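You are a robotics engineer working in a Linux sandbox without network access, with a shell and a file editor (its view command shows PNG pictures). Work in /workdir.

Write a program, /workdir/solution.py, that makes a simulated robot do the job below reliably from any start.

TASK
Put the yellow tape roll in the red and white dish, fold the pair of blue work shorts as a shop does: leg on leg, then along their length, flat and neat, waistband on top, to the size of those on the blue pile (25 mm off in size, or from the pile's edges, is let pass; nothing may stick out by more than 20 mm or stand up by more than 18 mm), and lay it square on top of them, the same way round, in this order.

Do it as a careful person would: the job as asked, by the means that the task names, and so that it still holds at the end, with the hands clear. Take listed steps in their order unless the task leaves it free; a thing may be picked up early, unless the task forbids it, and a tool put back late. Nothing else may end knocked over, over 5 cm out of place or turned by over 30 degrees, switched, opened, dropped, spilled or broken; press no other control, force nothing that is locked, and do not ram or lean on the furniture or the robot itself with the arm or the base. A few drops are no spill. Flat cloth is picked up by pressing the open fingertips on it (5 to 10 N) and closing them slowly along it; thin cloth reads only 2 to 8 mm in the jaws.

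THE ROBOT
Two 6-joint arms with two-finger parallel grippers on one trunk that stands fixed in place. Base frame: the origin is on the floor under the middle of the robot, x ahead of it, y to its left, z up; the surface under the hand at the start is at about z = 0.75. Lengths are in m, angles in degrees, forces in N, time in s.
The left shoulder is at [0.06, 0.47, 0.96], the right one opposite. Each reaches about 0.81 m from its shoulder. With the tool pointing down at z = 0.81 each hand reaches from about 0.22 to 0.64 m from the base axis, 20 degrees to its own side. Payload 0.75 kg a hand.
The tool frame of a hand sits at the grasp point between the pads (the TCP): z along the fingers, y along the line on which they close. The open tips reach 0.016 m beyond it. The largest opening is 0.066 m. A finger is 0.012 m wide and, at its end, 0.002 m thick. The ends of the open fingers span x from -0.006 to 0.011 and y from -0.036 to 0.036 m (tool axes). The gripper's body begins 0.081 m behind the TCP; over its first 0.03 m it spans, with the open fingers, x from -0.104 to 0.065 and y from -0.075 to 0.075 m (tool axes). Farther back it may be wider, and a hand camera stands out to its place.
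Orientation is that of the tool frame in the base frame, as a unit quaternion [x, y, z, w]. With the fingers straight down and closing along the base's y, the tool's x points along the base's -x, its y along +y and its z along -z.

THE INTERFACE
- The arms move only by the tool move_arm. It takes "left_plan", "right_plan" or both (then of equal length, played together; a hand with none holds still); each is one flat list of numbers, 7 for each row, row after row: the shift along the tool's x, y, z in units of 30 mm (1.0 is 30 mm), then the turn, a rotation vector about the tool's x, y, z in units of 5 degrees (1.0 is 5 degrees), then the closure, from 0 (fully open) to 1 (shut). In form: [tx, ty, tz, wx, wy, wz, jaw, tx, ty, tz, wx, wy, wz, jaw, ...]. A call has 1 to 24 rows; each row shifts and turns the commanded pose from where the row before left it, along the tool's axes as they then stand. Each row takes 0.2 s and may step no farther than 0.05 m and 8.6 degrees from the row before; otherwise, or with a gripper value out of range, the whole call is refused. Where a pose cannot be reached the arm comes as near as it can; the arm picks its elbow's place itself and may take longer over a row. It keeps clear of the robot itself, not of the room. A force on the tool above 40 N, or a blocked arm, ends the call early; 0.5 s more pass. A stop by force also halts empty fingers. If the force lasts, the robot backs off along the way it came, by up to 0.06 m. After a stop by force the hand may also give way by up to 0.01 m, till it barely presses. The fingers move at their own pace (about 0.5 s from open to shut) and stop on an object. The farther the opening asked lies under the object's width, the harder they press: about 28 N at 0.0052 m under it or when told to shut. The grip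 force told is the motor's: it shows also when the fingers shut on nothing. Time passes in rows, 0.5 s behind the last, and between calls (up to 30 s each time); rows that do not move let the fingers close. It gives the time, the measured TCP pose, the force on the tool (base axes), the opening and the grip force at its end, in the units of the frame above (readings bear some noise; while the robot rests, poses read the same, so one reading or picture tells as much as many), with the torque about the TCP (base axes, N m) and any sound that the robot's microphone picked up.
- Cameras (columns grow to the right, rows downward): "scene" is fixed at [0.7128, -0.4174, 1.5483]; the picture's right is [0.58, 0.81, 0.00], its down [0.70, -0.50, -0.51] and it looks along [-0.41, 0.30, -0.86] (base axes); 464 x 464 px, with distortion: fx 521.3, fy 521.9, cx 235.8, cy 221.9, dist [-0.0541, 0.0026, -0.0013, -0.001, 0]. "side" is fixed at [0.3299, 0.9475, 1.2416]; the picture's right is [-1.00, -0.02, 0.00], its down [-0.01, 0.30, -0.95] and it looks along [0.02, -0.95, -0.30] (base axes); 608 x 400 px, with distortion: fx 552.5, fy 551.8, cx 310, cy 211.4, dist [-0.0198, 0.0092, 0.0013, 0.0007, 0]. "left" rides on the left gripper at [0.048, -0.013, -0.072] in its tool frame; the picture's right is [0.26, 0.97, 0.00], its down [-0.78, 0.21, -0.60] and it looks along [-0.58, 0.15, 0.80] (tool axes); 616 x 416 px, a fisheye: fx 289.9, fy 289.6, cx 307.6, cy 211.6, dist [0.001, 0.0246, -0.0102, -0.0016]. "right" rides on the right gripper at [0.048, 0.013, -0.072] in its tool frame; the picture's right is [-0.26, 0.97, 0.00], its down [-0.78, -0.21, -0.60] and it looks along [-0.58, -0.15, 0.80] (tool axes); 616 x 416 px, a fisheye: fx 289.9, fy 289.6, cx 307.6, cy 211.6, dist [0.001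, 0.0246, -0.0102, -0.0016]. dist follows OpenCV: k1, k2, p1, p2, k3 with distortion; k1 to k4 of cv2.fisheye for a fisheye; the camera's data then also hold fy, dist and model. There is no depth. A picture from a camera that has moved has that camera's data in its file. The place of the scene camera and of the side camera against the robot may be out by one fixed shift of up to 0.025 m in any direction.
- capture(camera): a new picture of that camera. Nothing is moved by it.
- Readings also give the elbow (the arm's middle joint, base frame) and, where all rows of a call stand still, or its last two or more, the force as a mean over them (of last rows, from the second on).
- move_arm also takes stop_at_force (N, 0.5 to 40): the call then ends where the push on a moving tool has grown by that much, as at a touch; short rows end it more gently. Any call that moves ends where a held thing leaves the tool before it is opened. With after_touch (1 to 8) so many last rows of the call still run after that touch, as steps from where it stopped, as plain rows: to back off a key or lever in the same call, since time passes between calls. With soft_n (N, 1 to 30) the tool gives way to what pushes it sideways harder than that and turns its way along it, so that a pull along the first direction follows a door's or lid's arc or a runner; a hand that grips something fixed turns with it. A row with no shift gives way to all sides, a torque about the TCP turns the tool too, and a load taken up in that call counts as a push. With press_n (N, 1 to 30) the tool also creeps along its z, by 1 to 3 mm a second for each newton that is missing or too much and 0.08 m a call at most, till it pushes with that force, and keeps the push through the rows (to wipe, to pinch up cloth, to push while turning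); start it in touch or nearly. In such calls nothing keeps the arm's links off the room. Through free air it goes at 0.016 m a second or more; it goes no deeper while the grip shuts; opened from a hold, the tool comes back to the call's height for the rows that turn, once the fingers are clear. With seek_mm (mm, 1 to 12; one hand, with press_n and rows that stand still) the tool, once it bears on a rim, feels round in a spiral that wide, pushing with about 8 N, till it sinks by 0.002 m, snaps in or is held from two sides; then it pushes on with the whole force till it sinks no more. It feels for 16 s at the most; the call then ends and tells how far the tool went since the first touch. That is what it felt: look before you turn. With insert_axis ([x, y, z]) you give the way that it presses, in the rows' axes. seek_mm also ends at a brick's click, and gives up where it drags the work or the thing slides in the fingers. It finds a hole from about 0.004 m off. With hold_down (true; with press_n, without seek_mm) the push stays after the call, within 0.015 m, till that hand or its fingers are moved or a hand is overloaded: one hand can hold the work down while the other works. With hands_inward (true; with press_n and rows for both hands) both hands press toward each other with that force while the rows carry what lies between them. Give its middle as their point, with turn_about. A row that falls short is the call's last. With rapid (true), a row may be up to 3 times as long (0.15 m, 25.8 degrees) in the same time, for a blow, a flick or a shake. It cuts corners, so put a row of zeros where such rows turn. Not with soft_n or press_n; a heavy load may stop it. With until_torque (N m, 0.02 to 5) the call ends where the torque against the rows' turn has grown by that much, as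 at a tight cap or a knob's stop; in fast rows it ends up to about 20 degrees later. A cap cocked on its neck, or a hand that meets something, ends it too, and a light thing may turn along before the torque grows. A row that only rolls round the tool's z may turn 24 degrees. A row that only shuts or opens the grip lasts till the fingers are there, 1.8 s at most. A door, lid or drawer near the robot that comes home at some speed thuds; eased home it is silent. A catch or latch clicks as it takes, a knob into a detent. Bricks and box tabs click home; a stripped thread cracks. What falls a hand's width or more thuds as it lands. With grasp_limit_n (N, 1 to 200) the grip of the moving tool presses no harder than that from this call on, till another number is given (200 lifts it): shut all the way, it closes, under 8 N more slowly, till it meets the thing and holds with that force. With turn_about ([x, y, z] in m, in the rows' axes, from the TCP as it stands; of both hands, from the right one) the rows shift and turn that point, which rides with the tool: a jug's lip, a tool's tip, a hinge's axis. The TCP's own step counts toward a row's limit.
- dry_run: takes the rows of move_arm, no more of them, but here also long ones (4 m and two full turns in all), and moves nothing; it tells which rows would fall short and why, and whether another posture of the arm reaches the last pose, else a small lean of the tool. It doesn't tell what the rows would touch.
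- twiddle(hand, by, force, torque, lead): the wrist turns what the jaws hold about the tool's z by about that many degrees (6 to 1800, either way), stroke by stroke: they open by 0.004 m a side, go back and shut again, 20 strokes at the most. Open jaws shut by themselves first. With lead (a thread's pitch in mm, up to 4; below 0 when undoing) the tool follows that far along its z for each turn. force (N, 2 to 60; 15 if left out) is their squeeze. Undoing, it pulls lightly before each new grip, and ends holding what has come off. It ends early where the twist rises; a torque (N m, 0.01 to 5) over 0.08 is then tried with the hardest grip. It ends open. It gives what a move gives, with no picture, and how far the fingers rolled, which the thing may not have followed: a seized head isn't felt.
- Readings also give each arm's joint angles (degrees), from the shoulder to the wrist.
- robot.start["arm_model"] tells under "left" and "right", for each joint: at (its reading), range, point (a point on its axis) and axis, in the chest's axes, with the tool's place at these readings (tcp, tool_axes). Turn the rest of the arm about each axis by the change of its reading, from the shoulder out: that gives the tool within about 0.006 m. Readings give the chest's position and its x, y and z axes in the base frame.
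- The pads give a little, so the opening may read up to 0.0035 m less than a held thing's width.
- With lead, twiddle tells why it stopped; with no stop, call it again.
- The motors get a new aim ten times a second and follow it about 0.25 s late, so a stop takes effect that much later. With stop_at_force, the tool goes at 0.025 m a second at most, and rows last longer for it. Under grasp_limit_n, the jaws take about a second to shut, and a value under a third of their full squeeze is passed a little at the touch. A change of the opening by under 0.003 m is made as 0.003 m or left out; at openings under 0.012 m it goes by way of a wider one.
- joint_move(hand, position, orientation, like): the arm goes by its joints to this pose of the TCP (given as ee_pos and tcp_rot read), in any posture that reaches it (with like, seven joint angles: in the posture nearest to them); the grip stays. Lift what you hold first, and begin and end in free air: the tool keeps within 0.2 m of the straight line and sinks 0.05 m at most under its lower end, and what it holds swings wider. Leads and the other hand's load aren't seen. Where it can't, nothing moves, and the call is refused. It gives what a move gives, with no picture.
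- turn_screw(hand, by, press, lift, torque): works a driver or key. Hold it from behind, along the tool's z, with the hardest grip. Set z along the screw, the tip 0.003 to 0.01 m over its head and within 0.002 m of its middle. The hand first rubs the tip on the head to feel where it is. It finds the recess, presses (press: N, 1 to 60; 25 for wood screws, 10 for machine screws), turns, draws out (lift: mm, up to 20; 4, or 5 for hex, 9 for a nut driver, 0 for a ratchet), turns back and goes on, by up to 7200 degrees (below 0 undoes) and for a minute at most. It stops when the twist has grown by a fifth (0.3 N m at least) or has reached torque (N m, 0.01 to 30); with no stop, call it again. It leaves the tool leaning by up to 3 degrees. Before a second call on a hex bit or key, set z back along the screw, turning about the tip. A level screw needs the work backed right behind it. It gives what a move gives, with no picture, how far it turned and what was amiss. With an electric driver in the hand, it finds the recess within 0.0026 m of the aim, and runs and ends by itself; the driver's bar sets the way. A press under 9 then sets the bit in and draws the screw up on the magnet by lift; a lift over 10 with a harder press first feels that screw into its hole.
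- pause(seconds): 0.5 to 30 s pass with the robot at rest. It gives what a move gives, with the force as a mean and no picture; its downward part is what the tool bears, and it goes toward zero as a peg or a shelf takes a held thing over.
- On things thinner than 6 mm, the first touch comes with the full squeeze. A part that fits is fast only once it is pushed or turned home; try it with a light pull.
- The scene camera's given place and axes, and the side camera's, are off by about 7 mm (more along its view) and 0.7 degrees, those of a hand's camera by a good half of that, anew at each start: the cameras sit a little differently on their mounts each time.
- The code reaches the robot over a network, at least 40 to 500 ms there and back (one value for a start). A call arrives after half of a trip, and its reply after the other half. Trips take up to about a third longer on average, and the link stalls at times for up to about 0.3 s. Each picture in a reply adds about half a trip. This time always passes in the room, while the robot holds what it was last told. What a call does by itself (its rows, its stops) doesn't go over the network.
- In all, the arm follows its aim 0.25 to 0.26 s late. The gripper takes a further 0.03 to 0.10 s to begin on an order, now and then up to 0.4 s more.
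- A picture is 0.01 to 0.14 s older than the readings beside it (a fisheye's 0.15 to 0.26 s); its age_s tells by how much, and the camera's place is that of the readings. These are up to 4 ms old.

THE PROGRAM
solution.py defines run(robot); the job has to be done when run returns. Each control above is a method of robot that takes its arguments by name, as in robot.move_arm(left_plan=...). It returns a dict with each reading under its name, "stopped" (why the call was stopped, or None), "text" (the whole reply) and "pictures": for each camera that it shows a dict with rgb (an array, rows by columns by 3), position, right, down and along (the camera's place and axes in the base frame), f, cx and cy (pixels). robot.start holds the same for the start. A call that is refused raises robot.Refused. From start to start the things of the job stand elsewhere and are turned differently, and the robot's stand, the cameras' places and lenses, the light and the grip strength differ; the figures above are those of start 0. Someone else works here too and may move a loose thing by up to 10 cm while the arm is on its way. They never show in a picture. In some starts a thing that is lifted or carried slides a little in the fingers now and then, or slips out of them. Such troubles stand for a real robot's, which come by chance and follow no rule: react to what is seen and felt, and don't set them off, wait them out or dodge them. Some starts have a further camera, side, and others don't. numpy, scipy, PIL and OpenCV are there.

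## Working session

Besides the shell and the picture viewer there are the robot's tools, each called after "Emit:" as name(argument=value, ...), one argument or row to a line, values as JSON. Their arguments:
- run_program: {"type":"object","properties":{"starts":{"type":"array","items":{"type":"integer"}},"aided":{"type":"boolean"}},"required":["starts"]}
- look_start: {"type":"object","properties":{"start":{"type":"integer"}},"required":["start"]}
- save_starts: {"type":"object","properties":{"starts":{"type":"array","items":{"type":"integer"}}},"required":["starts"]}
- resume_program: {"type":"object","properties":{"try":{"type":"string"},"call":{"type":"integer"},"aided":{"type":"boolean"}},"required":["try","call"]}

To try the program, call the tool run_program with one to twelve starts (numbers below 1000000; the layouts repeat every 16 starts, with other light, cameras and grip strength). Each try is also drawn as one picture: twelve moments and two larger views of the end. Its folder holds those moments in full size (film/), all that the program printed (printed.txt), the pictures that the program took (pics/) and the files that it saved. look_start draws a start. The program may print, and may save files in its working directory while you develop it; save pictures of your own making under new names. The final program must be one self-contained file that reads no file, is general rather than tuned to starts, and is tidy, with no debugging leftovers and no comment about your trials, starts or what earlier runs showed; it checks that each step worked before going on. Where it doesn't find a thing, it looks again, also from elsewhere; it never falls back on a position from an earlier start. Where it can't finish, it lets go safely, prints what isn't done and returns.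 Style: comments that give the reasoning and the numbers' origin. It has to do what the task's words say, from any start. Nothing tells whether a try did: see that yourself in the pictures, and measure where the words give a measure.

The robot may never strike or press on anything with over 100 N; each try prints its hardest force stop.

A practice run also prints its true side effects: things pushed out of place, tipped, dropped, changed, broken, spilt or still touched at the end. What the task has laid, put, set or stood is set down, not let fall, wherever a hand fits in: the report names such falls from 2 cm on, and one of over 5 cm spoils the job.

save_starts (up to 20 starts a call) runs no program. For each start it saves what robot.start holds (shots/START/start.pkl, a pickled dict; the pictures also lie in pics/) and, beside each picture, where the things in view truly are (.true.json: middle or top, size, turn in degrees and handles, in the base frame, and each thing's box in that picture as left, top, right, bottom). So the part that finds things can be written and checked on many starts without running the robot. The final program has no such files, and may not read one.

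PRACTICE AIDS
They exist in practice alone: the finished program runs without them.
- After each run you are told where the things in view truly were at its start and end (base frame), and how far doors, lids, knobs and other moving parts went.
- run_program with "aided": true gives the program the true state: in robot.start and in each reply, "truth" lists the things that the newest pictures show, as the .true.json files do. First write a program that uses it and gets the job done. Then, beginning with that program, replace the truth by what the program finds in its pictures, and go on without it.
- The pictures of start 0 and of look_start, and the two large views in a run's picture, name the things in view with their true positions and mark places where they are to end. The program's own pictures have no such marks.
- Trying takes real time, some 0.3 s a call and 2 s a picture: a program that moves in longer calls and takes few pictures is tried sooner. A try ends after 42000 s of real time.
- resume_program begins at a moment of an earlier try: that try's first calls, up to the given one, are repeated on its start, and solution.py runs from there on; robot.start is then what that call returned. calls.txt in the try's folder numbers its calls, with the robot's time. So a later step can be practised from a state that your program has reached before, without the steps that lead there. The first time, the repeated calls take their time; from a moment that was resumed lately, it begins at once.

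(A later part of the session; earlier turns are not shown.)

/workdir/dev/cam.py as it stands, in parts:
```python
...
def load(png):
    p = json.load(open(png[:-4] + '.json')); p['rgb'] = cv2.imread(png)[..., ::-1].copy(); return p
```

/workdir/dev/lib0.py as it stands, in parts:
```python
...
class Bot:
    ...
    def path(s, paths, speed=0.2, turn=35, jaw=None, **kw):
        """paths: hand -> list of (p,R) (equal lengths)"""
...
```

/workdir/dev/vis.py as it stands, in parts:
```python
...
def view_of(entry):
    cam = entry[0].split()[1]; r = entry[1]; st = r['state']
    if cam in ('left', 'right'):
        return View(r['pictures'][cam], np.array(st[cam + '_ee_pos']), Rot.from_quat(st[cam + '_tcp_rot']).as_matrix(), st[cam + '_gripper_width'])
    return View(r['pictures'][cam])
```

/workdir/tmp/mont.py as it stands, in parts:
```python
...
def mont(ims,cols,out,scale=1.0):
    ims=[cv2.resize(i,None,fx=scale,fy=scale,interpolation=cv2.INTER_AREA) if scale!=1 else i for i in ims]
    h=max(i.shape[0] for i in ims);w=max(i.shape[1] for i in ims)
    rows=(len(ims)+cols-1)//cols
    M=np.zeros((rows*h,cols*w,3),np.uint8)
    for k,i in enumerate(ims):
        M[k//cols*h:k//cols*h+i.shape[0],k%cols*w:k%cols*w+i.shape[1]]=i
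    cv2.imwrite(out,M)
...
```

View /workdir/tmp/a.png

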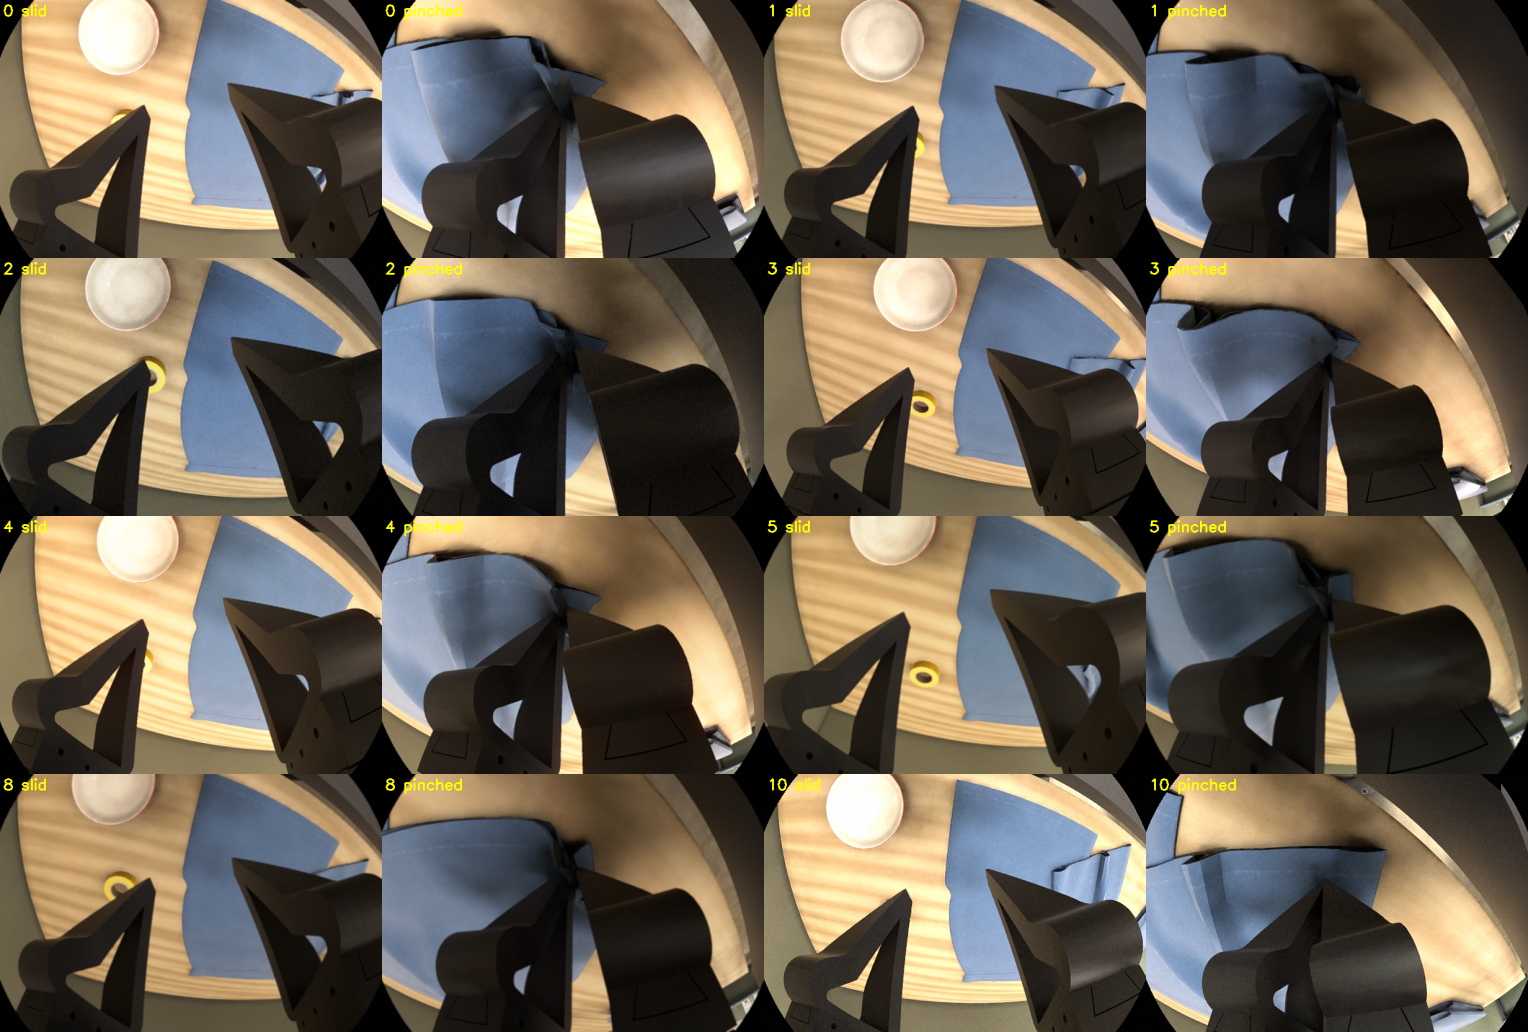

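View /workdir/tmp/b.png

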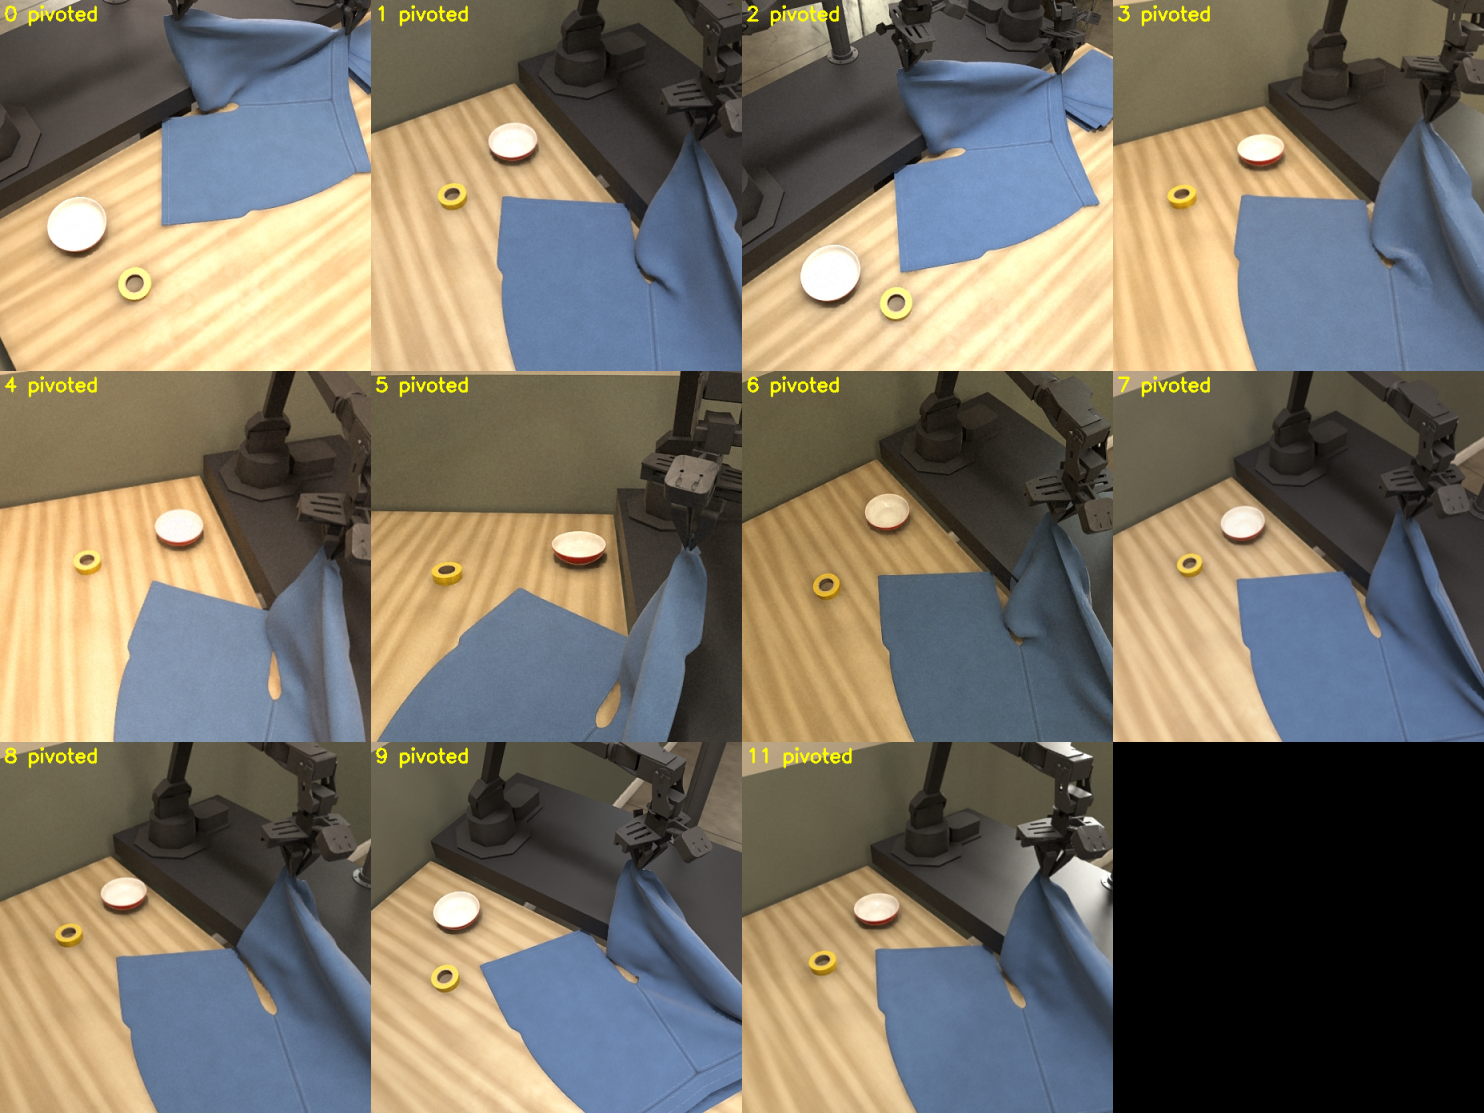

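```bash
cd /workdir; python - <<'E'
import pickle,numpy as np
for s in (0,5,6):
    L=pickle.load(open(f'runs/010_start{s}/log.pkl','rb'))
    print('=====',s); shown=0
    for e in L:
        if e[0]=='move' and e[3].get('press_n',0)>=7:
            r=e[1]; print(round(r['t'],1),[ (r[h+'_ee_pos'][2],r[h+'_contact_force'][2],r[h+'_gripper_width'],r[h+'_grip_force']) for h in ('left','right')])
            if s==0 and shown in(0,2) or s==5 and r['left_gripper_width']>0.02 and r['left_gripper_width']<0.03: print('   ',r['text'][:900].replace('\n',' | '))
            shown+=1
print([k for k in r])
E
```

```text
===== 0
30.1 [(0.7748, -1.2, 0.0029, 27.8), (0.7726, 10.6, 0.0457, 0.0)]
    t: 30.1 | left_ee_pos: [0.6657, 0.1758, 0.7748] | left_tcp_rot: [-0.267, 0.896, -0.341, 0.1] | left_contact_force: [5.1, -1.7, -1.2] | left_mean force: [5.77, -1.75, 0.15] | left_torque: [-0.01, -0.2, 0.11] | left_gripper_width: 0.0029 | left_grip_force: 27.8 | left_joint angles: [18.9, 61.5, 0.0, 53.4, 41.9, 38.0, 24.5] | left_elbow: [0.3358, 0.3749, 1.051] | right_ee_pos: [0.2504, 0.101, 0.7726] | right_tcp_rot: [-0.421, 0.906, 0.012, 0.036] | right_contact_force: [-6.2, -18.7, 10.6] | right_mean force: [-2.74, -8.39, 8.17] | right_torque: [-0.11, 0.27, 0.04] | right_gripper_width: 0.0457 | right_grip_force: 0.0 | right_joint angles: [72.3, 64.2, 0.0, 38.4, -2.2, 73.7, 23.0] | right_elbow: [0.1501, -0.188, 1.037] | right joints allow a turn about the tool's z of: [150.0, -190.0] | chest position: [-0.0, 0.0, 0.9601] | chest axes: [[1.0, 0.0, 0.0001], [0.0, 1.0, 0.0001], [-0.0001, -0.0001, 1.0]] | stops so far: 1, the hardest at 
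31.4 [(0.7748, 0.3, 0.0029, 28.1), (0.7726, 10.6, 0.0457, 0.1)]
37.4 [(0.7751, -0.7, 0.0029, 27.8), (0.7721, 9.8, 0.0047, 4.4)]
    t: 37.4 | left_ee_pos: [0.6652, 0.1758, 0.7751] | left_tcp_rot: [-0.267, 0.896, -0.341, 0.099] | left_contact_force: [2.8, -1.3, -0.7] | left_mean force: [4.01, -1.04, 0.0] | left_torque: [-0.03, -0.1, 0.06] | left_gripper_width: 0.0029 | left_grip_force: 27.8 | left_joint angles: [18.9, 61.5, 0.0, 53.5, 41.9, 38.1, 24.5] | left_elbow: [0.3358, 0.3749, 1.051] | right_ee_pos: [0.2499, 0.1028, 0.7721] | right_tcp_rot: [-0.422, 0.906, 0.014, 0.037] | right_contact_force: [-4.6, -12.7, 9.8] | right_mean force: [-5.06, -13.49, 9.8] | right_torque: [-0.02, -0.02, -0.01] | right_gripper_width: 0.0047 | right_grip_force: 4.4 | right_joint angles: [72.3, 64.5, 0.0, 37.9, -2.0, 73.7, 22.8] | right_elbow: [0.1501, -0.1877, 1.035] | right joints allow a turn about the tool's z of: [120.0, -50.0] | chest position: [-0.0, 0.0001, 0.9601] | chest axes: [[1.0, 0.0, 0.0001], [0.0, 1.0, 0.0001], [-0.0001, -0.0001, 1.0]] | stops so far: 1, the harde
84.8 [(0.7721, 14.7, 0.0659, 0.7), (0.7719, 9.6, 0.0659, 0.1)]
86.1 [(0.7721, 11.8, 0.0659, 0.5), (0.7719, 9.8, 0.0659, 0.7)]
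88.9 [(0.7719, 11.3, 0.0072, 20.1), (0.7721, 10.4, 0.0076, 25.1)]
===== 5
23.7 [(0.7695, 0.7, 0.0025, 32.8), (0.7711, 9.9, 0.0457, 0.0)]
30.1 [(0.7705, 0.6, 0.0025, 33.1), (0.7704, 10.8, 0.0039, 6.7)]
79.2 [(0.7709, 16.8, 0.0517, 0.9), (0.773, 14.1, 0.0525, 0.1)]
81.1 [(0.771, 13.1, 0.0517, 0.3), (0.7731, 11.9, 0.0514, 0.1)]
82.6 [(0.7708, 4.4, 0.0258, 2.1), (0.7744, 1.6, 0.0234, 0.9)]
    t: 82.6 | left_ee_pos: [0.2814, 0.0531, 0.7708] | left_tcp_rot: [0.299, 0.951, -0.026, 0.08] | left_contact_force: [-0.8, 3.5, 4.4] | left_torque: [-0.17, -0.05, 0.0] | left_gripper_width: 0.0258 | left_grip_force: 2.1 | left_joint angles: [63.9, 35.2, 0.0, 97.3, -7.1, 39.3, 34.2] | left_elbow: [0.1571, 0.2712, 1.171] | right_ee_pos: [0.4525, -0.061, 0.7744] | right_tcp_rot: [0.295, 0.952, 0.031, -0.072] | right_contact_force: [-8.1, -8.7, 1.6] | right_torque: [0.16, -0.21, -0.01] | right_gripper_width: 0.0234 | right_grip_force: 0.9 | right_joint angles: [43.0, 57.9, 0.0, 51.1, 9.4, 72.3, 74.4] | right_elbow: [0.2691, -0.2751, 1.069] | left joints allow a turn about the tool's z of: [210.0, -140.0] | right joints allow a turn about the tool's z of: [100.0, -250.0] | chest position: [-0.0002, 0.0001, 0.9601] | chest axes: [[1.0, 0.0, 0.0001], [0.0, 1.0, 0.0], [-0.0001, 0.0, 1.0]] | stops so far: 1, the hardest at 40 N | stopped in
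===== 6
28.8 [(0.7733, -0.4, 0.0027, 27.1), (0.767, 7.7, 0.046, 0.3)]
30.0 [(0.7735, 0.3, 0.0027, 27.0), (0.7673, 11.2, 0.046, 0.5)]
36.2 [(0.7746, 0.4, 0.0027, 26.9), (0.7667, 10.0, 0.004, 3.6)]
81.6 [(0.7718, 13.3, 0.0657, 0.2), (0.7684, 8.0, 0.066, 0.1)]
82.8 [(0.7717, 10.8, 0.0657, 0.3), (0.7682, 10.6, 0.066, 0.6)]
89.2 [(0.7714, 10.5, 0.0103, 28.6), (0.7662, 11.2, 0.0042, 8.3)]
['stopped', 'text', 't', 'left_ee_pos', 'left_tcp_rot', 'left_contact_force', 'left_mean force', 'left_torque', 'left_gripper_width', 'left_grip_force', 'left_joint angles', 'left_elbow', 'right_ee_pos', 'right_tcp_rot', 'right_contact_force', 'right_mean force', 'right_torque', 'right_gripper_width', 'right_grip_force', 'right_joint angles', 'right_elbow', "left joints allow a turn about the tool's z of", "right joints allow a turn about the tool's z of", 'chest position', 'chest axes', 'stops so far', 'truth', 'pictures']
```

```bash
cd /workdir; python - <<'E'
import pickle,numpy as np,glob,collections
C=collections.Counter()
for d in sorted(glob.glob('runs/010_start*')):
    L=pickle.load(open(d+'/log.pkl','rb'))
    for i,e in enumerate(L):
        if e[0]=='move':
            r=e[1]; t=r['text'].split('stops so far')[1].split('\n',1); extra=t[1] if len(t)>1 else ''
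            extra=extra.split('truth')[0].strip()
            if extra: print(d[-7:],round(r['t'],1),e[3],extra[:260].replace('\n',' | '))
E
```

```text
Traceback (most recent call last):
  File "<stdin>", line 7, in <module>
IndexError: list index out of range
```

```bash
cd /workdir; python - <<'E'
import pickle,numpy as np,glob,collections
for d in sorted(glob.glob('runs/010_start*')):
    L=pickle.load(open(d+'/log.pkl','rb'))
    for i,e in enumerate(L):
        if e[0]=='move':
            r=e[1]; extra=[l for l in r['text'].split('\n') if not l.startswith(('t:','left','right','chest','stops so','truth'))]
            if extra: print(d[-7:],round(r['t'],1),e[3],' | '.join(extra)[:230])
E
```

```text
_start0 14.9 {} stopped in row 5 (left hand): the force on the tool passed its limit at 41 N (the readings are from after the stop); the commanded pose is now the measured one
_start0 111.4 {} stopped in row 2 (left hand): the force on the tool passed its limit at 46 N (the readings are from after the stop); the commanded pose is now the measured one
_start0 113.8 {} stopped in row 8 (left hand): the force on the tool passed its limit at 40 N (the readings are from after the stop); the commanded pose is now the measured one
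_start1 13.1 {} stopped in row 3 (left hand): the force on the tool passed its limit at 42 N (the readings are from after the stop); the commanded pose is now the measured one
_start1 15.2 {} stopped in row 5 (left hand): the force on the tool passed its limit at 40 N (the readings are from after the stop); the commanded pose is now the measured one
start10 13.1 {} stopped in row 2 (left hand): the force on the tool passed its limit at 40 N (the readings are from after the stop); the commanded pose is now the measured one
start11 14.4 {} stopped in row 3 (left hand): the force on the tool passed its limit at 40 N (the readings are from after the stop); the commanded pose is now the measured one
_start2 14.3 {} stopped in row 3 (left hand): the force on the tool passed its limit at 40 N (the readings are from after the stop); the commanded pose is now the measured one
_start2 94.9 {} stopped in row 2 (left hand): the force on the tool passed its limit at 49 N (the readings are from after the stop); the commanded pose is now the measured one
_start2 96.7 {} stopped in row 6 (left hand): the force on the tool passed its limit at 42 N (the readings are from after the stop); the commanded pose is now the measured one
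_start3 14.6 {} stopped in row 3 (left hand): the force on the tool passed its limit at 47 N (the readings are from after the stop); the commanded pose is now the measured one
_start3 17.3 {} stopped in row 5 (left hand): the force on the tool passed its limit at 40 N (the readings are from after the stop); the commanded pose is now the measured one
_start3 114.2 {} stopped in row 2 (left hand): the force on the tool passed its limit at 49 N (the readings are from after the stop); the commanded pose is now the measured one
_start3 116.8 {} stopped in row 6 (left hand): the force on the tool passed its limit at 44 N (the readings are from after the stop); the commanded pose is now the measured one
_start4 100.1 {} stopped in row 2 (left hand): the force on the tool passed its limit at 47 N (the readings are from after the stop); the commanded pose is now the measured one
_start4 102.2 {} stopped in row 7 (left hand): the force on the tool passed its limit at 41 N (the readings are from after the stop); the commanded pose is now the measured one
_start5 14.1 {} stopped in row 3 (left hand): the force on the tool passed its limit at 40 N (the readings are from after the stop); the commanded pose is now the measured one
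_start5 82.6 {'press_n': 10} stopped in row 1 (right hand): the held thing left the tool; the commanded pose is now the measured one
_start5 105.6 {} stopped in row 2 (left hand): the force on the tool passed its limit at 40 N (the readings are from after the stop); the commanded pose is now the measured one
_start6 14.2 {} stopped in row 3 (left hand): the force on the tool passed its limit at 40 N (the readings are from after the stop); the commanded pose is now the measured one
_start7 98.0 {} stopped in row 2 (left hand): the force on the tool passed its limit at 45 N (the readings are from after the stop); the commanded pose is now the measured one
_start8 13.9 {} stopped in row 2 (left hand): the force on the tool passed its limit at 40 N (the readings are from after the stop); the commanded pose is now the measured one
_start8 17.0 {} stopped in row 1 (left hand): the force on the tool passed its limit at 40 N (the readings are from after the stop); the commanded pose is now the measured one
_start9 14.2 {} stopped in row 4 (left hand): the force on the tool passed its limit at 40 N (the readings are from after the stop); the commanded pose is now the measured one
_start9 105.4 {} stopped in row 2 (left hand): the force on the tool passed its limit at 47 N (the readings are from after the stop); the commanded pose is now the measured one
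_start9 107.0 {} stopped in row 5 (left hand): the force on the tool passed its limit at 40 N (the readings are from after the stop); the commanded pose is now the measured one
_start9 121.5 {} stopped in row 1 (left hand): the force on the tool passed its limit at 40 N (the readings are from after the stop); the commanded pose is now the measured one
```

```bash
cd /workdir
cat > tmp/col2.py <<'E'
import sys,pickle,glob,numpy as np,cv2
sys.path.insert(0,'dev'); sys.path.insert(0,'tmp'); from vis import *; from mont import mont
ims=[]
for d in sorted(glob.glob('runs/013_start*')):
    L=pickle.load(open(d+'/log.pkl','rb'))
    for cam,tag in (('right','0'),):
        v=view_of([e for e in L if e[0]==f'cap {cam} {tag}'][0]); r,g,b=np.moveaxis(v.rgb,2,0)
        y=(g-b)/(g+b+10); y2=(g-b)/(r+10)-(r-g)/(r+10); w=(r-b)/(r+b+10)
        c=lambda a,lo,hi: cv2.cvtColor(np.clip((a-lo)/(hi-lo)*255,0,255).astype(np.uint8),cv2.COLOR_GRAY2BGR)
        ims+= [x[:170,120:460] for x in (np.asarray(v.pic['rgb'])[...,::-1],c(y,0,0.6),c(y2,-0.1,0.6),c(w,0,0.4))]
mont(ims,4,'tmp/a.png',0.85)
E
python tmp/col2.py
```

```text
(no output)
```

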